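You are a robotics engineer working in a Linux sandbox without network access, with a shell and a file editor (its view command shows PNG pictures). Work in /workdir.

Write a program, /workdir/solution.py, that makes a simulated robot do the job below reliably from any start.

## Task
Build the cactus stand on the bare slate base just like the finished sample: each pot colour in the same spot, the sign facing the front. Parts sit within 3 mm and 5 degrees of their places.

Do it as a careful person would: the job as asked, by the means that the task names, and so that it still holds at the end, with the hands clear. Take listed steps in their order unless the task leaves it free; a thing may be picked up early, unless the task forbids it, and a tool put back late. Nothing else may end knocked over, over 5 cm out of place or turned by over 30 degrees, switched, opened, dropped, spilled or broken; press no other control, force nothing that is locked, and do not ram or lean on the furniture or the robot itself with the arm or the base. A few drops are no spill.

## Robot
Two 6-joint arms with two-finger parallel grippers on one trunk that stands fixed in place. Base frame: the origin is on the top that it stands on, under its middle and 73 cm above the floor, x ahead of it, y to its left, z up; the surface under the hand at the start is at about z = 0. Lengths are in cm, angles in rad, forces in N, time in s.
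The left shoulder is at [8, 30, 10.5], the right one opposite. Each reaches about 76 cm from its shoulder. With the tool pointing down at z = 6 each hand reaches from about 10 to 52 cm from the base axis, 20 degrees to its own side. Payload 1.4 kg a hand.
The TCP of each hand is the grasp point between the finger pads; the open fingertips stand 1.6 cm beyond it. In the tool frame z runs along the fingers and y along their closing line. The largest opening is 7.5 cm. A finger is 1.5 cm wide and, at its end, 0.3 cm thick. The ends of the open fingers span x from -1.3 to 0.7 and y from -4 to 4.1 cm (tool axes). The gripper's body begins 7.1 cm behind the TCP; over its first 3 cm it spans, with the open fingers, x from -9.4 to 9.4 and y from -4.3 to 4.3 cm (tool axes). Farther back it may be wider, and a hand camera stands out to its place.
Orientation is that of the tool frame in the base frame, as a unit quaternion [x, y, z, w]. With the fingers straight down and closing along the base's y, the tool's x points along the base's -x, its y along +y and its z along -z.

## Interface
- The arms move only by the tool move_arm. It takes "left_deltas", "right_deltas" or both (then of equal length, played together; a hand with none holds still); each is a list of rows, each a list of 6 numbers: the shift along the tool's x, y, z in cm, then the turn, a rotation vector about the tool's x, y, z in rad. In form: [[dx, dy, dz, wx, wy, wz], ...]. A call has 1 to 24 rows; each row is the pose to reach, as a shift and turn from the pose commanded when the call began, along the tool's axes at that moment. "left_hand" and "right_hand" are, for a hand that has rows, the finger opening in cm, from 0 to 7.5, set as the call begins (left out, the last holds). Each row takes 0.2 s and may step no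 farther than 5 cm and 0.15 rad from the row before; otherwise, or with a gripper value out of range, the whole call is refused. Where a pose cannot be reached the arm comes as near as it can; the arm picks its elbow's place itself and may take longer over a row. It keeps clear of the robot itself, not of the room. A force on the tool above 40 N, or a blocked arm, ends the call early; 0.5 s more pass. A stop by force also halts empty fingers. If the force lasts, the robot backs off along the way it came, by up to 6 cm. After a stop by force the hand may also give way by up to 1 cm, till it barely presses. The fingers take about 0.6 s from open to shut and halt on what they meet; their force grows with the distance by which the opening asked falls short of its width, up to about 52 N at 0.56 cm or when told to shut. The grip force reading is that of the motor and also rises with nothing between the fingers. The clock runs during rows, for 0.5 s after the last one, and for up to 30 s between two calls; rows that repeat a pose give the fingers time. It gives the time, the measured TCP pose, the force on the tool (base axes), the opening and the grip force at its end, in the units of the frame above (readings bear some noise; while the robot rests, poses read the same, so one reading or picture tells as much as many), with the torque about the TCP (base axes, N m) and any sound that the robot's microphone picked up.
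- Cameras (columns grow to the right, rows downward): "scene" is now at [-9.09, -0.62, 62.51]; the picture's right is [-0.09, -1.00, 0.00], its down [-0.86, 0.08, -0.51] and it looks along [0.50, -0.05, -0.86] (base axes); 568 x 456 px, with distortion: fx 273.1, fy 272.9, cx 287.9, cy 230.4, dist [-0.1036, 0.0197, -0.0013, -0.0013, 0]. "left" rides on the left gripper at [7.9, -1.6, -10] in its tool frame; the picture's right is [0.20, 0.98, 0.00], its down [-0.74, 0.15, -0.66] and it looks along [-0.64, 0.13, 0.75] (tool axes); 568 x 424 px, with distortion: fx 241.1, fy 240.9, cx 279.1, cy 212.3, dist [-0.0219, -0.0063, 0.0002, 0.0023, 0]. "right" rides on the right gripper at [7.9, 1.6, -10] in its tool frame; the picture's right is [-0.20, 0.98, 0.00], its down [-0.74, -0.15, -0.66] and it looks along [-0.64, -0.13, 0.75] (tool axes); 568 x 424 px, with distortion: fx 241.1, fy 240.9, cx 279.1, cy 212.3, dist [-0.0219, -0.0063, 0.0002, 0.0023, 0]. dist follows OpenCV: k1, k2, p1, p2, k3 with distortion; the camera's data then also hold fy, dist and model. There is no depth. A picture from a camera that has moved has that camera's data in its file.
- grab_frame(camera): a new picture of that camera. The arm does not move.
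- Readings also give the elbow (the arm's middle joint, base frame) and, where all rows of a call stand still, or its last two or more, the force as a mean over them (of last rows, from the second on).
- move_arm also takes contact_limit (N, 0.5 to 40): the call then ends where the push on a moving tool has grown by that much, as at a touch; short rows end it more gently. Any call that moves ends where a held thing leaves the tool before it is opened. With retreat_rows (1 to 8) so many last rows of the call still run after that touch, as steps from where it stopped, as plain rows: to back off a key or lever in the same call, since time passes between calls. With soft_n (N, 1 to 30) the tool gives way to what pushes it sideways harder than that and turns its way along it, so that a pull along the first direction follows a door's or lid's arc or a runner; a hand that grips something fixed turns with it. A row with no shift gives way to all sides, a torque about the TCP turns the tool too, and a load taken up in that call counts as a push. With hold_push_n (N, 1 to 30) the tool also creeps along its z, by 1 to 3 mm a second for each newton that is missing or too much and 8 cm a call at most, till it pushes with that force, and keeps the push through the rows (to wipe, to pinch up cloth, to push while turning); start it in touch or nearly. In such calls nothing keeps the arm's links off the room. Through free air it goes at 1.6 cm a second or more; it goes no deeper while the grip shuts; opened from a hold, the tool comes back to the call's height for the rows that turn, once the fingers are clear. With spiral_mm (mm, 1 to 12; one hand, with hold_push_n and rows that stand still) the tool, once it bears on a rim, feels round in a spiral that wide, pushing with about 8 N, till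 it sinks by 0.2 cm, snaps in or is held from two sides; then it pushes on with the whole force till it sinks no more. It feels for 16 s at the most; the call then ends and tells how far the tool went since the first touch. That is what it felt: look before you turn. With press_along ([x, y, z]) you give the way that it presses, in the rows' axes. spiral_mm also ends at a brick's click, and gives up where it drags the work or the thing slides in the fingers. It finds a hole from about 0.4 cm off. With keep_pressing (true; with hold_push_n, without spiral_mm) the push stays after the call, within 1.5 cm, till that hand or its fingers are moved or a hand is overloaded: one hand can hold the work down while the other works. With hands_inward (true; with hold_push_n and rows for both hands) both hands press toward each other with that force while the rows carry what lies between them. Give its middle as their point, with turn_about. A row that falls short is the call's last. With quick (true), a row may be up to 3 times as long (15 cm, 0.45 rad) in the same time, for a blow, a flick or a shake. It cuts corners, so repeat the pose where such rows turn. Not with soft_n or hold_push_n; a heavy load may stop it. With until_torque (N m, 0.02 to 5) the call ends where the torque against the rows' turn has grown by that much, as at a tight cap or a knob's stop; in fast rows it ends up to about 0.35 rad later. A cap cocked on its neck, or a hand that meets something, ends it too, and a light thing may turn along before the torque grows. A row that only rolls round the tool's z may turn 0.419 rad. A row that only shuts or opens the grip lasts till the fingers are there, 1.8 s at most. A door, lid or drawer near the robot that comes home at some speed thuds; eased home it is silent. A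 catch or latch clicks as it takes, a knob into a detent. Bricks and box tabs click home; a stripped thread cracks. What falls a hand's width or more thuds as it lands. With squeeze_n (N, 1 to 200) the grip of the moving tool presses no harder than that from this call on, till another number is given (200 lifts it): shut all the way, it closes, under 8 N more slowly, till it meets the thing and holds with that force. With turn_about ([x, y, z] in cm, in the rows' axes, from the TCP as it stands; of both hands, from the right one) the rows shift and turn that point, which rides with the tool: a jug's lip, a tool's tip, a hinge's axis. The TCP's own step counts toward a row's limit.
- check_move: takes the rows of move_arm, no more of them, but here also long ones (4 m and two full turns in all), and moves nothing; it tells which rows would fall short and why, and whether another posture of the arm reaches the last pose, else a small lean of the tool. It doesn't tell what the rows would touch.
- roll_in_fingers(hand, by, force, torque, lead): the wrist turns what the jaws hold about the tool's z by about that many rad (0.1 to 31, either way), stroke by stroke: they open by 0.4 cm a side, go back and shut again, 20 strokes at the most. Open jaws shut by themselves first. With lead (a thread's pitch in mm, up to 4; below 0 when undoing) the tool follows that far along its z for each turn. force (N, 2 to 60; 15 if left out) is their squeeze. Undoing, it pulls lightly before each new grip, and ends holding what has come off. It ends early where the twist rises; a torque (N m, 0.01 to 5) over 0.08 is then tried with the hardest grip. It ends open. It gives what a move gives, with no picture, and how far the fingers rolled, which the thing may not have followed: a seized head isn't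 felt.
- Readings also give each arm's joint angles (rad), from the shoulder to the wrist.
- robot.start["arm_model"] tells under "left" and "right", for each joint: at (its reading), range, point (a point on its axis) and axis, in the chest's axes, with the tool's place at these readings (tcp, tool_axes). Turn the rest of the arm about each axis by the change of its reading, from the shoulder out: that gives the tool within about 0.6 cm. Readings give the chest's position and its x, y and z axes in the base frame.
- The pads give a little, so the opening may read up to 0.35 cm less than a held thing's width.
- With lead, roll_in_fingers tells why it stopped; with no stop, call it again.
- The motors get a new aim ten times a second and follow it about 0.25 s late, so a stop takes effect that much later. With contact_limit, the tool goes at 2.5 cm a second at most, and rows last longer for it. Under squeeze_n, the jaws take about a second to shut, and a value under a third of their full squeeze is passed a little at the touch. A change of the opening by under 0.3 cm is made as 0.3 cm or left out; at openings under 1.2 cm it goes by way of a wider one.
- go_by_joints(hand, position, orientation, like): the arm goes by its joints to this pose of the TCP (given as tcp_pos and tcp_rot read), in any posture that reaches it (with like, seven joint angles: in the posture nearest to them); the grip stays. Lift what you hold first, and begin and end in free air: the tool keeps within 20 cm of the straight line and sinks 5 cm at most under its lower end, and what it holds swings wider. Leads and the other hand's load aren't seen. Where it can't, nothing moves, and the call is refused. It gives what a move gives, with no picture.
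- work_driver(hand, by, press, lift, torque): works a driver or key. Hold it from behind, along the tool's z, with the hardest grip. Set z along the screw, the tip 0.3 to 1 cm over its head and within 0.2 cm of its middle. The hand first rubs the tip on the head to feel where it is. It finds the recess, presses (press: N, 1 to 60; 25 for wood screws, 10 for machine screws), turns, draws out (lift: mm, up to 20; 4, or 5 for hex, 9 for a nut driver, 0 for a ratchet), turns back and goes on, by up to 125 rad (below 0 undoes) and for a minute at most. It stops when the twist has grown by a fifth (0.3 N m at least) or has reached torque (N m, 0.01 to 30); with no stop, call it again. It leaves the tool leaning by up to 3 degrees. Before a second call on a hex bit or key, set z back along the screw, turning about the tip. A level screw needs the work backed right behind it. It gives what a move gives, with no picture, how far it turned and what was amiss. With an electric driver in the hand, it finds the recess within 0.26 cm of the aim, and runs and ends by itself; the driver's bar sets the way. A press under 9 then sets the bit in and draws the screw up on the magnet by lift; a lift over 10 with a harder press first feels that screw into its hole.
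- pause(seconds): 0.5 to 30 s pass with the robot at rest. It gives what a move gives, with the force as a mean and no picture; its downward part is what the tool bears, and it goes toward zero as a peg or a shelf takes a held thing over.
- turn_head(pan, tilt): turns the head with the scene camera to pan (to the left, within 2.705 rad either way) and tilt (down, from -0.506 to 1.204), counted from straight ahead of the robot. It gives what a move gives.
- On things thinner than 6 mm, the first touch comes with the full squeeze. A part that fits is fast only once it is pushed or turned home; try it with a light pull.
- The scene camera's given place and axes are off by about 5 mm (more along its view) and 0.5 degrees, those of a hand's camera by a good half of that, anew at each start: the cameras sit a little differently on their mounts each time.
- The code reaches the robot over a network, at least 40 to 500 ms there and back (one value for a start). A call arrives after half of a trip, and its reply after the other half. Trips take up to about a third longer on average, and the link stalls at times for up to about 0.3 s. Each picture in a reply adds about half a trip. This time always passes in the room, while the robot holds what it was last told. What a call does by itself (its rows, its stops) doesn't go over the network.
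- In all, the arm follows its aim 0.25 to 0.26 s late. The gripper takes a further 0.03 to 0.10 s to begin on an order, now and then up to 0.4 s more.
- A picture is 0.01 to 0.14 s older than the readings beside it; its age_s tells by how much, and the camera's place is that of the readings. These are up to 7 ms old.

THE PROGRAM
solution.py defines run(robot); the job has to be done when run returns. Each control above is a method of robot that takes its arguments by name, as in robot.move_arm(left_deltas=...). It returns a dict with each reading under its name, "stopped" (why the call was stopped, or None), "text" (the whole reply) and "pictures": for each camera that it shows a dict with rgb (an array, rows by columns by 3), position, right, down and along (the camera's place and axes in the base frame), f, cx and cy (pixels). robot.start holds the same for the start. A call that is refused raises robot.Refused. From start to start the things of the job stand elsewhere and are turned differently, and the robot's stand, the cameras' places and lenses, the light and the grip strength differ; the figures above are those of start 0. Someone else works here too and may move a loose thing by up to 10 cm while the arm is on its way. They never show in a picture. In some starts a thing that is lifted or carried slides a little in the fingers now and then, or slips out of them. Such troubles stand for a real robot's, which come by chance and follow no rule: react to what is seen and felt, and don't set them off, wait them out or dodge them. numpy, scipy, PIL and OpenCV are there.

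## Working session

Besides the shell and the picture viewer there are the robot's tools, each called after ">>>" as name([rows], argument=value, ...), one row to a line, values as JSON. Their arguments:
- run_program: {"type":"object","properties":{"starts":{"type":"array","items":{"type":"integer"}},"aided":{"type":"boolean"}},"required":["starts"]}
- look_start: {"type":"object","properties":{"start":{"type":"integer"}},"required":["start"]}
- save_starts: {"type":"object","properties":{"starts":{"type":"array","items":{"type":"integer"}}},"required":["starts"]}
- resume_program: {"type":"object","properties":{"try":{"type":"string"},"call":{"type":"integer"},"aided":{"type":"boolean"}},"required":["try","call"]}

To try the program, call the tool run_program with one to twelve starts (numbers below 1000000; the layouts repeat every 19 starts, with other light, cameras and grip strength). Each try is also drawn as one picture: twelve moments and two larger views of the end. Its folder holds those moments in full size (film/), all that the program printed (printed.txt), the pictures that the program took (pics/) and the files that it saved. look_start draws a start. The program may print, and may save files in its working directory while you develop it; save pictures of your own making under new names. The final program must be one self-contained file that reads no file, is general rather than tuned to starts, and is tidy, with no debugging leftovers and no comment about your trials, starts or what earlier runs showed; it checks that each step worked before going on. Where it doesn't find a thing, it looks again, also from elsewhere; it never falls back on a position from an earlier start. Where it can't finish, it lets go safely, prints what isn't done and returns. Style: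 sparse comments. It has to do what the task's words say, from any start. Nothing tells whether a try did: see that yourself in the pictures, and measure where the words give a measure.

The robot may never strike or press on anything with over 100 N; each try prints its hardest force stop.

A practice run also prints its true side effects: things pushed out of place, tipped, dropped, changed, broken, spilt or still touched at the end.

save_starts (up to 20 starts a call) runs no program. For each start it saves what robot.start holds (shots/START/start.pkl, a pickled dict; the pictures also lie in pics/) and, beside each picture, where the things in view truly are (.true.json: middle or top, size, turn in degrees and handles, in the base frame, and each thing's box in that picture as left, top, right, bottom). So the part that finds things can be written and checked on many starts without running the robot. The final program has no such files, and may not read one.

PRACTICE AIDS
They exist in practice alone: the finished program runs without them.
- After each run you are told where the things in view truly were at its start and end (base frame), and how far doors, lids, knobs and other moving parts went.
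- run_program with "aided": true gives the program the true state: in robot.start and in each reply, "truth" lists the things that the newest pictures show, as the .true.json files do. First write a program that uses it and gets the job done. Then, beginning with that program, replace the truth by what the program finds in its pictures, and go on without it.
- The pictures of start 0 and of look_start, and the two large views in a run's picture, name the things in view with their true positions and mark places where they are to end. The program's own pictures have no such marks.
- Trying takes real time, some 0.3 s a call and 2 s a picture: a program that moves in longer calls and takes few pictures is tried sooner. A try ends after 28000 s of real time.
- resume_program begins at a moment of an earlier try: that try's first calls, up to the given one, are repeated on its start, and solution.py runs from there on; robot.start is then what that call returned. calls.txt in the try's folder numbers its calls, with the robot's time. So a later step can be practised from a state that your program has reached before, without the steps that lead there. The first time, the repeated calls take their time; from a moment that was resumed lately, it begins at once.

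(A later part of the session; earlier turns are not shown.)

```bash
cd /workdir; wc -l src/*.py; cat mk.py; cat x_dev.py; cat e10.py; cat ed.py
```

```text
   97 src/a_geom.py
  224 src/b_shapes.py
  294 src/c_vision.py
  131 src/c_visionz.py
  248 src/d_arm.py
  121 src/e_room.py
   57 src/f_calib.py
   21 src/g_note.py
  101 src/h_bench.py
  204 src/i_survey.py
  109 src/j_place.py
  355 src/k_job.py
 1962 total
import sys,glob,base64,zlib
parts=[open(f).read() for f in sorted(glob.glob('/workdir/src/[a-z]_*.py'))]
state=None
for a in sys.argv[1:]:
    if a.endswith('.pkl'): state=base64.b64encode(zlib.compress(open(a,'rb').read())).decode()
    else: parts.append(open(a).read())
if len(sys.argv)>1: parts.append('\nSTATE = %r\n'%state)
open('/workdir/solution.py','w').write(''.join(parts))
import py_compile; py_compile.compile('/workdir/solution.py',doraise=True)


WALL = {}; T0 = time.time()
class Counted:
    def __init__(self, robot, n=0): self._r, self.n = robot, n
    def __getattr__(self, k):
        v = getattr(self._r, k)
        if k in ('start', 'Refused') or not callable(v): return v
        def call(**kw):
            self.n += 1
            t = time.time(); out = v(**kw); w = WALL.setdefault(k, [0, 0]); w[0] += 1; w[1] += time.time() - t
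            self.last = out
            return out
        return call

NAMED = ('BASE', 'PANEL', 'BOARD', 'SIGN', 'POT', 'SAMPLE', 'RACK', 'HOLDER', 'POSTER')
def snapshot(job, tag, **extra):
    class P(pickle.Pickler):
        def persistent_id(self, o):
            if o is job.robot: return 'robot'
            for k in NAMED:
                if k in globals() and o is globals()[k]: return k
            if isinstance(o, type) and globals().get(o.__name__) is o: return o.__name__
    with open('snap_%03d_%s.pkl' % (job.robot.n, tag), 'wb') as f: P(f).dump((job.robot.n, job, extra))
    note('snapshot %d %s' % (job.robot.n, tag))

def restore(robot):
    import base64, io, zlib
    R = Counted(robot)
    class U(pickle.Unpickler):
        def persistent_load(self, k): return R if k == 'robot' else globals()[k]
    R.n, job, extra = U(io.BytesIO(zlib.decompress(base64.b64decode(STATE)))).load()
    return job, extra

def timing(): print('wall %d cpu %d' % (time.time() - T0, time.process_time()), {k: (n, round(t)) for k, (n, t) in WALL.items()})


def run(robot):
    B, ex = restore(robot) if STATE else (Job(Counted(robot)), {})
    try:
        if not STATE: B.prepare()
        if 'P' in ex: ex['P'].run()
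        B.build()
        for A in B.arms: B.park(A)
    except Trouble as e:
        print('TROUBLE', e)
    finally:
        dump(); timing()
def sub(f,a,b):
    f='/workdir/src/'+f+'.py'; s=open(f).read(); assert s.count(a)==1,(f,s.count(a),a); open(f,'w').write(s.replace(a,b))
def cut(f,a,z,b):
    "replace from the start of a up to (not including) z"
    f='/workdir/src/'+f+'.py'; s=open(f).read(); assert s.count(a)==1,(f,s.count(a),a); i=s.index(a); j=s.index(z,i+1) if z else len(s); open(f,'w').write(s[:i]+b+s[j:])
```

```bash
cd /workdir; cat src/a_geom.py src/b_shapes.py src/c_vision.py
```

```text
import collections
import contextlib
import copy
import functools
import itertools

import cv2
import numpy as np
from scipy import ndimage
from scipy.optimize import linear_sum_assignment
from scipy.spatial import ConvexHull, Delaunay
from scipy.spatial.distance import cdist, pdist
from scipy.spatial.transform import Rotation

EX, EY, EZ = np.eye(3)
DEG = np.pi / 180


# ---------------------------------------------------------------- geometry

def unit(v):
    v = np.asarray(v, float)
    return v / (np.linalg.norm(v, axis=-1, keepdims=True) + 1e-12)


def rot(w):
    return cv2.Rodrigues(np.array(w, float))[0]


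def rotvec(R):
    v = np.array([R[2, 1] - R[1, 2], R[0, 2] - R[2, 0], R[1, 0] - R[0, 1]]) / 2
    sin, cos = np.sqrt(v @ v), (np.trace(R) - 1) / 2
    if cos < -0.9:
        return Rotation.from_matrix(R).as_rotvec()
    return v * np.arctan2(sin, cos) / max(sin, 1e-12)


def frame(x, y, z):
    return Rotation.from_matrix(np.array([x, y, z], float).T).as_matrix()


def pose(p=(0, 0, 0), R=None):
    T = np.eye(4)
    T[:3, 3] = p
    if R is not None:
        T[:3, :3] = R
    return T


def flat_pose(x, y, yaw, z=0.0):
    return pose((x, y, z), rot(EZ * yaw))


def inv(T):
    return pose(-T[:3, :3].T @ T[:3, 3], T[:3, :3].T)


def apply(T, P):
    return np.asarray(P, float) @ T[:3, :3].T + T[:3, 3]


def nudge(T, d):
    """T shifted and turned along its own axes."""
    return T @ pose(d[:3], rot(d[3:]))


def gap(A, B):
    """The nudge that takes A to B."""
    D = inv(A) @ B
    return np.r_[D[:3, 3], rotvec(D[:3, :3])]


def shifted(T, d):
    return pose(T[:3, 3] + d, T[:3, :3])


def yaw_of(T):
    return np.arctan2(T[1, 0], T[0, 0])


def tilt_of(T):
    return np.arccos(np.clip(T[2, 2], -1, 1))


def wrap(a):
    return (a + np.pi) % (2 * np.pi) - np.pi


def tool_axes(yaw, lean=0.0):
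    """Fingers down, heading along yaw, their tips swung ahead by lean."""
    return rot(EZ * yaw) @ rot(-EY * lean) @ np.diag([-1.0, 1.0, -1.0])


def spread(shift, turn):
    """Information matrix of a pose that is known to so many cm and degrees."""
    s = np.r_[np.ones(3) * shift, np.ones(3) * turn * DEG]
    return np.diag(1 / s ** 2)


# ---------------------------------------------------------------- the kit and the gripper

SOLID, CREASE, DARK, WARM, PLAIN, RIM, LIMB, FAINT = range(8)


class Shape:
    """Edges to look for, and convex solids that hide what lies behind them."""

    def __init__(self, colour, step=0.2, halo=0.0):
        self.colour, self.step, self.halo = np.array(colour, float), step, halo
        self.lines, self.solids = [], []

    def line(self, a, b, n1, n2, kind=SOLID, trim=0.08):
        self.lines.append((np.array(a, float), np.array(b, float), unit(n1), unit(n2), kind, trim))

    def box(self, x, y, z):
        self.solids.append(np.array(list(itertools.product(x, y, z)), float))

    def loop(self, corners, normal, kind, inward=False, trim=0.08):
        """The border of a face whose corners run anticlockwise about its normal."""
        for a, b in zip(corners, np.roll(corners, -1, 0)):
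            self.line(a, b, normal, np.cross(b - a, normal) * (-1 if inward else 1), kind, trim)

    def prism(self, corners, depth):
        """The edges of a face swept along depth; its corners run anticlockwise about depth."""
        corners, depth = np.array(corners, float), np.array(depth, float)
        self.loop(corners + depth, unit(depth), SOLID)
        self.loop(corners[::-1], -unit(depth), SOLID)
        for a, b, c in zip(np.roll(corners, 1, 0), corners, np.roll(corners, -1, 0)):
            if np.cross(b - a, c - b) @ depth > 0:
                self.line(b, b + depth, np.cross(b - a, depth), np.cross(c - b, depth))

    def finish(self):
        rows = []
        for k, (a, b, n1, n2, kind, trim) in enumerate(self.lines):
            length = np.linalg.norm(b - a)
            count = max(1, int(round((length - 2 * trim) / self.step)))
            for t in (trim + (np.arange(count) + 0.5) / count * (length - 2 * trim)) / length:
                rows.append(np.r_[a + t * (b - a), (b - a) / length, n1, n2, kind, k, t])
        self.rows = np.array(rows).reshape(-1, 15)
        faces = [np.unique(ConvexHull(s).equations.round(5), axis=0) for s in self.solids]
        most = max([len(f) for f in faces], default=0)
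        self.planes = np.array([np.vstack([f] + [f[:1]] * (most - len(f))) for f in faces])
        self.corners = np.vstack(self.solids) if self.solids else np.zeros((1, 3))
        self.centre = (self.corners.min(0) + self.corners.max(0)) / 2
        self.radius = np.linalg.norm(self.corners - self.centre, axis=1).max()
        self.blocks = np.array([np.r_[s.min(0), s.max(0), 0] for s in self.solids])
        return self

    def skin(self, step):
        """Points along the edges of its solids."""
        out = []
        for s in self.solids:
            for face in ConvexHull(s).simplices:
                for a, b in itertools.combinations(s[face], 2):
                    out.append(np.linspace(a, b, 2 + int(np.linalg.norm(b - a) / step)))
        out = np.vstack(out)
        return out[np.unique(np.round(out / step * 1.5), axis=0, return_index=True)[1]]

    def points(self, eye):
        r = self.rows
        return r[:, :3], r[:, 3:6], r[:, 6:9], r[:, 9:12], r[:, 12].astype(int), r[:, 13:]


def rectangle(x, y, z):
    return np.array([(x[0], y[0], z), (x[1], y[0], z), (x[1], y[1], z), (x[0], y[1], z)], float)


def circle(x, y, z, r, n=20):
    a = np.arange(n) * 2 * np.pi / n
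    return np.c_[x + r * np.cos(a), y + r * np.sin(a), np.full(n, z)]


@functools.lru_cache(64)
def gripper_shape(side, opening):
    """The fingers at this opening and the body behind them, in the tool's frame."""
    S = Shape((1, 1, 1), halo=0.06)
    for s in (1, -1):
        def at(x, y, z):
            return np.array([x, s * (opening / 2 + y), z])

        def pad(x, z):
            return at(x, 0.047 * (1.6 - z) - 0.02, z)

        near = [pad(0.55, 1.6), pad(0.52, -5)]
        far = [pad(-0.54, 1.6), pad(-2.2, 0), pad(-4.74, -3)]
        back = [at(0.55, 0.27, 1.6), at(0.55, 0.75, -1.08), at(0.52, 2.41, -5)]
        face = (0, -s, -0.047)
        S.line(*near, face, EX, LIMB, 0.15)
        S.line(near[0], far[0], face, EZ, LIMB, 0.15)
        S.line(near[0], back[0], EX, EZ, LIMB, 0.05)
        for a, b in zip(far, far[1:]):
            S.line(a, b, face, np.cross(b - a, EY) * np.sign(np.cross(b - a, EY)[2]), LIMB, 0.15)
        for a, b in zip(back, back[1:]):
            S.line(a, b, EX, np.cross(b - a, EX) * np.sign(s * np.cross(b - a, EX)[1]), LIMB, 0.15)
        waist = [pad(0.55, -1.08), pad(-3.15, -1.08), back[1], at(-3.15, 0.75, -1.08)]
        S.solids.append(np.array([near[0], far[0], far[1], back[0], at(-0.54, 0.27, 1.6)] + waist))
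        S.solids.append(np.array(waist + [far[2], back[2], at(-6.5, 2.41, -5), pad(-6.5, -5), pad(0.55, -6.3),
                                          at(0.55, 2.5, -6.3), pad(-8, -6.8), at(-8, 2.5, -6.8)]))
    S.box((-9, 1.2), (-4.6, 4.6), (-12, -7.25))
    S.box((-9, 1.1), sorted(side * (np.array([3.6, -2.5]) - opening / 2)), (-7.6, -6.45))
    S.box((-9, -0.8), sorted(side * (np.array([0.0, 2.6]) + opening / 2)), (-7.8, -6.0))
    return S.finish()


def block_shape(x, y, z):
    S = Shape((1, 1, 1))
    S.box(x, y, z)
    return S.finish()


# A stand's frame: x to its back, y to its left, z up from the table.
WOOD, SLATE, GREEN = (178, 152, 104), (135, 142, 152), (92, 150, 122)
BASE_TOP, SLOT_X, SLOT_Y, TONGUE = 1.6, 0.6, 5.8, 0.82
STEP_X, STEP_Z, TAB = (-3.93, -0.73, 2.47), (2.0, 4.4, 6.8), 0.85
POST_X, POST_Z, FORK, NOTCH = 4.8, 12.68, 1.15, 1.0
BOARD_TOP, POCKET_Y, POCKET = 0.8, 2.4, 0.5
POT_TOP, POT_BAND, PLANT_TOP = 1.98, 1.33, 4.6
RACK_TOP, RACK_Y, HOLDER_FLOOR = 1.35, 2.5, 0.3


def base_shape():
    S = Shape(SLATE, 0.25)
    S.prism(rectangle((-6.3, 6.3), (-7.5, 7.5), 0), BASE_TOP * EZ)
    S.lines = [line for line in S.lines if max(line[0][2], line[1][2]) > 1]
    S.box((-6.3, 6.3), (-7.5, 7.5), (0, BASE_TOP))
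    for y in (SLOT_Y, -SLOT_Y):
        S.loop(rectangle((SLOT_X - 3.51, SLOT_X + 3.51), (y - 0.21, y + 0.21), BASE_TOP), EZ, DARK, True)
    S.loop(rectangle((-6.07, -5.27), (-3.5, 3.5), BASE_TOP), EZ, WARM, True)
    return S.finish()


def panel_shape():
    S = Shape(WOOD)
    border = []
    for x, z in zip(STEP_X, STEP_Z):
        front, top = round(x - 1.57, 2), z + TAB
        border += [(front, z), (x - 0.6, z), (x - 0.6, top - 0.1), (x - 0.5, top), (x + 0.5, top),
                   (x + 0.6, top - 0.1), (x + 0.6, z), (front + 3.2, z)]
        S.box((front, 5.5), (-0.2, 0.2), (0, z))
        S.box((x - 0.6, x + 0.6), (-0.2, 0.2), (z, top))
    floor = POST_Z - FORK
    border += [(4.1, POST_Z), (POST_X - 0.25, POST_Z), (POST_X - 0.25, floor), (POST_X + 0.25, floor),
               (POST_X + 0.25, POST_Z), (5.5, POST_Z), (5.5, 0), (3.5, 0), (3.5, -TONGUE),
               (-3.5, -TONGUE), (-3.5, 0), (-5.5, 0)]
    S.box((4.1, 5.5), (-0.2, 0.2), (0, floor))
    S.box((4.1, POST_X - 0.25), (-0.2, 0.2), (floor, POST_Z))
    S.box((POST_X + 0.25, 5.5), (-0.2, 0.2), (floor, POST_Z))
    S.box((-3.5, 3.5), (-0.2, 0.2), (-TONGUE, 0))
    S.prism([(x, -0.2, z) for x, z in border], 0.4 * EY)
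    S.lines = [line for line in S.lines if max(line[0][2], line[1][2]) > -0.1]
    return S.finish()


def board_shape():
    S = Shape(GREEN)
    S.prism(rectangle((-1.5, 1.5), (-6.8, 6.8), 0.3), (BOARD_TOP - 0.3) * EZ)
    S.box((-1.5, 1.5), (-6.8, 6.8), (0, BOARD_TOP))
    for s in (1, -1):
        S.loop(rectangle((-0.62, 0.62), (s * SLOT_Y - 0.22, s * SLOT_Y + 0.22), BOARD_TOP), EZ, DARK, True)
        S.loop(circle(0, s * POCKET_Y, BOARD_TOP, 0.82, 24), EZ, RIM, True, 0)
    return S.finish()


def sign_shape():
    S = Shape(WOOD)
    border = [(-6.8, 0)]
    for y in (-SLOT_Y, SLOT_Y):
        border += [(y - 0.22, 0), (y - 0.22, NOTCH), (y + 0.22, NOTCH), (y + 0.22, 0)]
    S.prism([(-0.2, y, z) for y, z in border + [(6.8, 0), (6.8, 2.8), (-6.8, 2.8)]], 0.4 * EX)
    S.loop(np.array([(-0.2, 5, 0.2), (-0.2, -5, 0.2), (-0.2, -5, 2.6), (-0.2, 5, 2.6)]), -EX, WARM)
    S.box((-0.2, 0.2), (-6.8, 6.8), (NOTCH, 2.8))
    S.box((-0.2, 0.2), (-5.58, 5.58), (0, NOTCH))
    S.box((-0.2, 0.2), (6.02, 6.8), (0, NOTCH))
    S.box((-0.2, 0.2), (-6.8, -6.02), (0, NOTCH))
    return S.finish()


class PotShape(Shape):
    """A round pot: its outline depends on where it is seen from."""
    WALLS = ((0, 0.68, POT_BAND, 0.88), (POT_BAND, 1.0, POT_TOP, 1.02))

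    def __init__(self):
        super().__init__((1, 1, 1), 0.12)
        self.solids = [np.vstack([circle(0, 0, z0, r0 - 0.02, 12), circle(0, 0, z1, r1 - 0.02, 12)])
                       for z0, r0, z1, r1 in self.WALLS]
        self.solids.append(np.vstack([circle(0, 0, POT_TOP, 0.55, 8), circle(0, 0, PLANT_TOP, 0.55, 8)]))
        self.finish()
        self.blocks = np.array([[0, 0, 0.9, 0, 0, PLANT_TOP - 0.8, 1.0]])

    def points(self, eye):
        facing, rows = np.arctan2(eye[1], eye[0]), []
        for r, z, half, faint in ((0.68, 0, 1.25, 0), (1.0, POT_BAND, 1.4, 1.1), (1.02, POT_TOP, 2.4, 1.5),
                                  (0.885, POT_TOP, 2.1, 3)):
            for a in np.linspace(-half, half, int(2 * half * r / self.step)):
                n = np.array([np.cos(facing + a), np.sin(facing + a), 0])
                rows.append((r * n + z * EZ, np.cross(EZ, n), n, FAINT if abs(a) < faint else PLAIN))
        for z0, r0, z1, r1 in self.WALLS:
            k = (r1 - r0) / (z1 - z0)
            half = np.arccos(np.clip((r0 + k * (eye[2] - z0)) / np.hypot(*eye[:2]), -1, 1))
            for a, z in itertools.product((facing - half, facing + half), np.arange(z0 + 0.1, z1 - 0.05, self.step)):
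                n = np.array([np.cos(a), np.sin(a), 0])
                rows.append(((r0 + k * (z - z0)) * n + z * EZ, unit(k * n + EZ), n, PLAIN))
        P, along, out, kind = map(np.array, zip(*rows))
        return P, along, unit(eye - P), out, kind, np.zeros((len(P), 2))


def sample_shape():
    S = Shape(GREEN)
    S.box((-6.3, 6.3), (-7.5, 7.5), (0, BASE_TOP))
    for x, z in zip(np.array(STEP_X) + SLOT_X, np.array(STEP_Z) + BASE_TOP):
        S.prism(rectangle((x - 1.5, x + 1.5), (-6.8, 6.8), z + 0.3), (BOARD_TOP - 0.3) * EZ)
        S.box((x - 1.5, 6.1), (-6.8, 6.8), (0, z + BOARD_TOP))
        for y in (POCKET_Y, -POCKET_Y):
            S.box((x - 1, x + 1), (y - 1, y + 1), (z, z + BOARD_TOP - POCKET + PLANT_TOP))
    S.box((4.7, 6.1), (-6.8, 6.8), (0, 15))
    return S.finish()


SAMPLE, POSTER = sample_shape(), block_shape((0, 16), (0, 45), (-2, 31))
RACK, HOLDER = block_shape((-4.6, 4.6), (-4.6, 4.6), (0, RACK_TOP)), block_shape((-1.2, 1.2), (-7.8, 7.8), (0, 0.85))
BASE, PANEL, BOARD, SIGN, POT = base_shape(), panel_shape(), board_shape(), sign_shape(), PotShape()


# ---------------------------------------------------------------- fitting shapes to pictures

class View:
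    def __init__(self, pic):
        self.rgb = np.ascontiguousarray(pic["rgb"][..., :3]).astype(np.float32)
        self.h, self.w = self.rgb.shape[:2]
        self.f = np.array([pic["f"], pic.get("fy", pic["f"])], float)
        self.c = np.array([pic["cx"], pic["cy"]], float)
        self.dist = np.array(pic.get("dist", np.zeros(5)), float)
        self.told = pose(pic["position"], frame(pic["right"], pic["down"], pic["along"]))
        self.T = self.told.copy()

    def pixels(self, Q):
        """Pixels of points in the camera's frame; far off the picture if they are behind it."""
        z = np.maximum(Q[..., 2], 1e-3)
        x, y = Q[..., 0] / z, Q[..., 1] / z
        k1, k2, p1, p2, k3 = self.dist
        r = np.minimum(x * x + y * y, 3.0)
        g = 1 + r * (k1 + r * (k2 + r * k3))
        u = x * g + 2 * p1 * x * y + p2 * (r + 2 * x * x)
        v = y * g + 2 * p2 * x * y + p1 * (r + 2 * y * y)
        uv = np.stack([u, v], -1) * self.f + self.c
        return np.where((Q[..., 2:] > 0.5) & (r[..., None] < 3.0), uv, -1e4)

    def project(self, P):
        return self.pixels(apply(inv(self.T), P))

    def rays(self, uv):
        K = np.array([[self.f[0], 0, self.c[0]], [0, self.f[1], self.c[1]], [0, 0, 1]])
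        n = cv2.undistortPoints(np.asarray(uv, float).reshape(-1, 1, 2), K, self.dist)[:, 0]
        return unit(np.c_[n, np.ones(len(n))]) @ self.T[:3, :3].T

    def on_level(self, uv, z):
        d = self.rays(uv)
        return self.T[:3, 3] + d * ((z - self.T[2, 3]) / d[:, 2])[:, None]

    def inside(self, uv, edge=3):
        return (uv[..., 0] > edge) & (uv[..., 0] < self.w - 1 - edge) & \
               (uv[..., 1] > edge) & (uv[..., 1] < self.h - 1 - edge)

    def sample(self, uv, image=None):
        image = self.rgb if image is None else image
        m = np.asarray(uv, np.float32).reshape(-1, 2)
        n = len(m)
        m = np.pad(m, ((0, -n % 512 or 512), (0, 0))).reshape(-1, 512, 2)
        out = cv2.remap(image, m, None, cv2.INTER_LINEAR, borderMode=cv2.BORDER_REPLICATE)
        return out.reshape((-1,) + image.shape[2:])[:n].reshape(np.shape(uv)[:-1] + image.shape[2:])


class Body:
    """A shape at a pose in the room, or in the camera's frame if it rides with the hand."""

    def __init__(self, shape, T, info=None, rides=False, name=""):
        self.shape, self.T, self.info, self.rides, self.name = shape, T, info, rides, name
        self.seen = self.shown = self.missed = 0
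        self.tint = None

    def in_camera(self, view):
        return self.T if self.rides else inv(view.T) @ self.T

    def in_room(self, view):
        return view.T @ self.T if self.rides else self.T


def hidden(view, Q, bodies, own=None, margin=0.1):
    """Which of the points Q (camera's frame) lie behind one of the bodies."""
    out = np.zeros(len(Q), bool)
    for b in bodies:
        if not len(b.shape.planes) or not len(Q):
            continue
        M = inv(b.in_camera(view))
        grow = -0.02 if b is own else margin + b.shape.halo
        d = apply(M, Q) - M[:3, 3]
        length = np.linalg.norm(d, axis=1)
        to = b.shape.centre - M[:3, 3]
        near = np.linalg.norm(np.cross(d, to), axis=1) < (b.shape.radius + 2 * abs(grow)) * length
        idx = np.flatnonzero(near & ~out)
        if not len(idx):
            continue
        N, off = b.shape.planes[..., :3], b.shape.planes[..., 3]
        start = N @ M[:3, 3] + off - grow
        slope = np.einsum("spk,nk->nsp", N, d[idx])
        slope = np.where(np.abs(slope) < 1e-9, 1e-9, slope)
        t = -start / slope
        enter = np.where(slope < 0, t, 0).max(2)
        leave = np.where(slope > 0, t, 9).min(2)
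        stop = 1 - (0.03 if b is own else 2.5 * grow) / length[idx]
        out[idx] = ((enter < leave) & (enter < stop[:, None])).any(1)
    return out


def outline(view, body, bodies, margin=0.1):
    """The body's edge points that the view shows: places, tangents, outward ways and kinds."""
    C = body.in_camera(view)
    eye = inv(C)[:3, 3]
    P, D, N1, N2, kind, ids = body.shape.points(eye)
    look = unit(eye - P)
    f1, f2 = (N1 * look).sum(1), (N2 * look).sum(1)
    front, both = np.maximum(f1, f2) > 0.04, np.minimum(f1, f2) > 0.03
    keep = np.select([kind == SOLID, kind == LIMB], [front, front & (np.minimum(f1, f2) < -0.02)], f1 > 0.15)
    first = ((f1 >= f2) | ((kind != SOLID) & (kind != LIMB)))[:, None]
    face, out = np.where(first, N1, N2), np.where(first, N2, N1)
    out = unit(out - (out * face).sum(1)[:, None] * face)
    kind = np.where((kind == SOLID) & both, CREASE, np.where(kind == RIM, SOLID, kind))
    depth = np.linalg.norm(eye - P, axis=1)
    Q = apply(C, P)
    uv = view.pixels(Q)
    along = (view.pixels(Q + 0.01 * D @ C[:3, :3].T) - uv) / 0.01
    keep &= view.inside(uv) & (np.linalg.norm(along, axis=1) > 0.25 * view.f[0] / depth)
    idx = np.flatnonzero(keep)
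    idx = idx[~hidden(view, Q[idx], bodies, body, margin)]
    P, Q, uv, along = P[idx], Q[idx], uv[idx], along[idx]
    size = np.linalg.norm(along, axis=1) * body.shape.step
    t = unit(along)
    n = np.c_[t[:, 1], -t[:, 0]]
    away = view.pixels(Q + 0.01 * out[idx] @ C[:3, :3].T) - uv
    n *= np.where((away * n).sum(1) < 0, -1, 1)[:, None]
    return dict(P=P, uv=uv, t=t, n=n, kind=kind[idx], size=size, ids=ids[idx])


def own_colour(view, body, e):
    """The body's colour as this camera shows it, as a unit vector."""
    m = unit(body.shape.colour)
    k = e["kind"] <= DARK
    c = view.sample(e["uv"][k] - 2.5 * e["n"][k])
    c = unit(c[c.sum(1) > 90])
    for width in (0.13, 0.08, 0.06):
        near = c[np.linalg.norm(c - m, axis=1) < width]
        if len(near) >= 8:
            m = unit(np.median(near, 0))
    return m


def edge_strength(view, body, e, reach):
    """How much each place across each edge point looks like that edge."""
    s = np.arange(-reach - 3, reach + 3.01, 0.5)
    uv = e["uv"][:, None] + s[None, :, None] * e["n"][:, None]
    side = e["t"][:, None] * np.clip(e["size"] / 3, 0.5, 1.5)[:, None, None]
    I = (view.sample(uv) + view.sample(uv + side) + view.sample(uv - side)) / 3
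    G = ndimage.gaussian_filter1d(I, 1.6, axis=1, order=1) * 2
    I = ndimage.gaussian_filter1d(I, 1.6, axis=1)
    m = own_colour(view, body, e)
    off = I - (I @ m)[..., None] * m
    angle = np.linalg.norm(off, axis=2) / (np.linalg.norm(I, axis=2) + 15)
    inner, outer = np.roll(angle, 4, 1), np.roll(angle, -4, 1)
    mine = 1 / (1 + (inner / 0.09) ** 4)
    rise = (G * unit(np.roll(off, -5, 1) - np.roll(off, 5, 1))).sum(2)
    bright = G @ m
    shade = 0.5 * np.abs(bright) * mine / (1 + (outer / 0.12) ** 4)
    kind, middle = e["kind"][:, None], len(s) // 2
    e["blank"] = (e["kind"] <= CREASE) & (np.maximum(inner, outer)[:, middle] < 0.08) | (e["kind"] == FAINT)
    S = np.select(
        [kind == SOLID, kind == CREASE, kind == DARK, kind == WARM],
        [np.maximum(2.5 * rise * mine * np.clip((outer - inner) / 0.04, 0, 1), 0.6 * shade),
         shade,
         -bright * mine,
         1.5 * (G @ np.array([0.7, 0.0, -0.7]))],
        np.linalg.norm(G, axis=2))
    S = np.where(view.inside(uv, 1), np.maximum(S, 0), 0)
    return s[6:-6], S[:, 6:-6]


def edge_offsets(s, S, width):
    peak = (S[:, 1:-1] >= S[:, :-2]) & (S[:, 1:-1] > S[:, 2:])
    score = np.where(peak, np.minimum(S[:, 1:-1], 25 + 0.2 * S[:, 1:-1]), 0) * np.exp(-0.5 * (s[1:-1] / width) ** 2)
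    k = score.argmax(1) + 1
    i = np.arange(len(S))
    a, b, c = S[i, k - 1], S[i, k], S[i, k + 1]
    frac = 0.5 * (a - c) / np.minimum(a - 2 * b + c, -1e-6)
    return s[k] + 0.5 * np.clip(frac, -0.5, 0.5), np.where(score.max(1) > 0, b, 0)


def edge_slopes(view, body, e):
    """Pixels that each edge point moves outward per nudge of the body and of the camera."""
    C = body.in_camera(view)
    Q = apply(C, e["P"])
    g = np.stack([((view.pixels(Q + 0.001 * a) - e["uv"]) * e["n"]).sum(1) for a in np.eye(3)], 1) / 0.001
    gb = g @ C[:3, :3]
    return np.c_[gb, np.cross(e["P"], gb)], -np.c_[g, np.cross(Q, g)]


def fit(view, bodies, others=(), cam_info=None, reaches=(8, 5, 3, 2, 2), origin=None):
    """Moves the camera (if cam_info is given) and the bodies that have an info onto the picture's edges."""
    everything = list(bodies) + list(others)
    free = [b for b in bodies if b.info is not None]
    n = 6 * len(free) + 6
    means = [view.T.copy()] + [b.T.copy() for b in free]
    if origin is not None:
        means[int(cam_info is None)] = origin
    prior = np.zeros((n, n))
    for k, info in enumerate([np.eye(6) * 1e12 if cam_info is None else cam_info] + [b.info for b in free]):
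        prior[6 * k:6 * k + 6, 6 * k:6 * k + 6] = info
    H = prior
    for reach in reaches:
        rows, offs, weights, owners = [], [], [], []
        for b in bodies:
            e = outline(view, b, everything, 0.06 + 0.02 * reach)
            b.shown, b.seen, b.edges = len(e["P"]), 0, e
            if not b.shown:
                continue
            d, strength = edge_offsets(*edge_strength(view, b, e, reach), 0.6 * reach + 0.3)
            Jb, Jc = edge_slopes(view, b, e)
            J = np.zeros((len(d), n))
            if not b.rides:
                J[:, :6] = Jc
            if b in free:
                k = 6 + 6 * free.index(b)
                J[:, k:k + 6] = Jb
            w = np.where(strength > 2.5, strength ** 2 / (strength ** 2 + 64), 0) * np.minimum(e["size"] / 3, 1.5)
            e["d"], e["w"] = d, w * np.where(np.isin(e["kind"], (CREASE, FAINT)), 0.5, 1)
            rows.append(J), offs.append(d), weights.append(e["w"]), owners.append(b)
        if not rows:
            break
        J, d, w = np.vstack(rows), np.concatenate(offs), np.concatenate(weights)
        back = np.concatenate([gap(T, M) for T, M in zip([view.T] + [b.T for b in free], means)])
        x = np.zeros(n)
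        for scale in np.array([1, 0.7, 0.5, 0.35, 0.3, 0.25, 0.25]) * reach:
            W = w / (1 + ((d - J @ x) / scale) ** 2) ** 2 / (0.3 * reach) ** 2
            H = prior + J.T @ (J * W[:, None])
            x = np.linalg.solve(H, J.T @ (W * d) + prior @ back)
        view.T = nudge(view.T, x[:6])
        for k, b in enumerate(free):
            b.T = nudge(b.T, x[6 * k + 6:6 * k + 12])
        for b, Jb in zip(owners, rows):
            e = b.edges
            e["d"] = e["d"] - Jb @ x
            e["good"] = (np.abs(e["d"]) < 0.9) & (e["w"] > 0)
            b.seen = int(e["good"].sum())
            b.shown = len(Jb) - int(0.6 * (e["blank"] & ~e["good"]).sum())
    cov = np.linalg.inv(H)
    view.cov = cov[:6, :6]
    for k, b in enumerate(free):
        b.cov = cov[6 * k + 6:6 * k + 12, 6 * k + 6:6 * k + 12]


def seek(view, bodies, others, info, move_camera, reach=24, rounds=2):
    """Coarse search for the camera's pose, or the first body's, within what info allows."""
    rng = np.random.default_rng(0)
    everything = list(bodies) + list(others)
    start = (view.T if move_camera else bodies[0].T).copy()
    for _ in range(rounds):
        Js, Ss = [], []
        for b in bodies:
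            e = outline(view, b, everything, 0.25)
            if len(e["P"]):
                s, S = edge_strength(view, b, e, reach)
                Js.append(edge_slopes(view, b, e)[1 if move_camera else 0])
                Ss.append(S / (S + 10) * np.minimum(e["size"] / 3, 1.5)[:, None])
        if not Js:
            return
        J, S = np.vstack(Js), np.vstack(Ss)
        pick = rng.permutation(len(J))[:300]
        J, S = J[pick], S[pick]
        back = gap(view.T if move_camera else bodies[0].T, start)
        mean, cov = np.zeros(6), np.linalg.inv(info)
        for blur in np.geomspace(reach / 5, 0.8, 7):
            B = np.pad(ndimage.gaussian_filter1d(S, 2 * blur, axis=1) * (1 + blur / 1.5), ((0, 0), (1, 1)))
            X = rng.multivariate_normal(mean, cov, 1200, method="cholesky")
            k = np.clip(np.round((X @ J.T + reach) * 2).astype(int) + 1, 0, B.shape[1] - 1)
            score = B[np.arange(len(J)), k].sum(1) - 0.5 * np.einsum("ni,ij,nj->n", X - back, info, X - back)
            best = X[np.argsort(-score)[:30]]
            mean = best[:10].mean(0)
            cov = 1.5 * np.cov(best.T) + 0.05 * cov
        if move_camera:
            view.T = nudge(view.T, mean)
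        else:
            bodies[0].T = nudge(bodies[0].T, mean)
        reach = max(8, reach // 2)


def match(bodies):
    return sum(b.seen for b in bodies) / max(sum(b.shown for b in bodies), 1)


def search(view, bodies, others, info, move_camera, enough=0.8, tries=6, reach=24):
    """Fits the camera or the first body, from more and more starting points; gives the best match."""
    rng = np.random.default_rng(1)
    holder = view if move_camera else bodies[0]
    start, best = holder.T.copy(), (-1, None)
    if not move_camera:
        holder.info = info
    for k in range(tries + 1):
        holder.T = nudge(start, rng.multivariate_normal(np.zeros(6), np.linalg.inv(info)) * (k > 1))
        if k:
            seek(view, bodies, others, info, move_camera, reach, 2 + (reach > 30))
        fit(view, bodies, others, info if move_camera else None, origin=start)
        best = max(best, (match(bodies) * min(1, sum(b.shown for b in bodies) / 30), holder.T), key=lambda b: b[0])
        if best[0] >= enough:
            return best[0]
    holder.T = best[1]
    fit(view, bodies, others, info if move_camera else None, (2, 2), start)
    return best[0]
```

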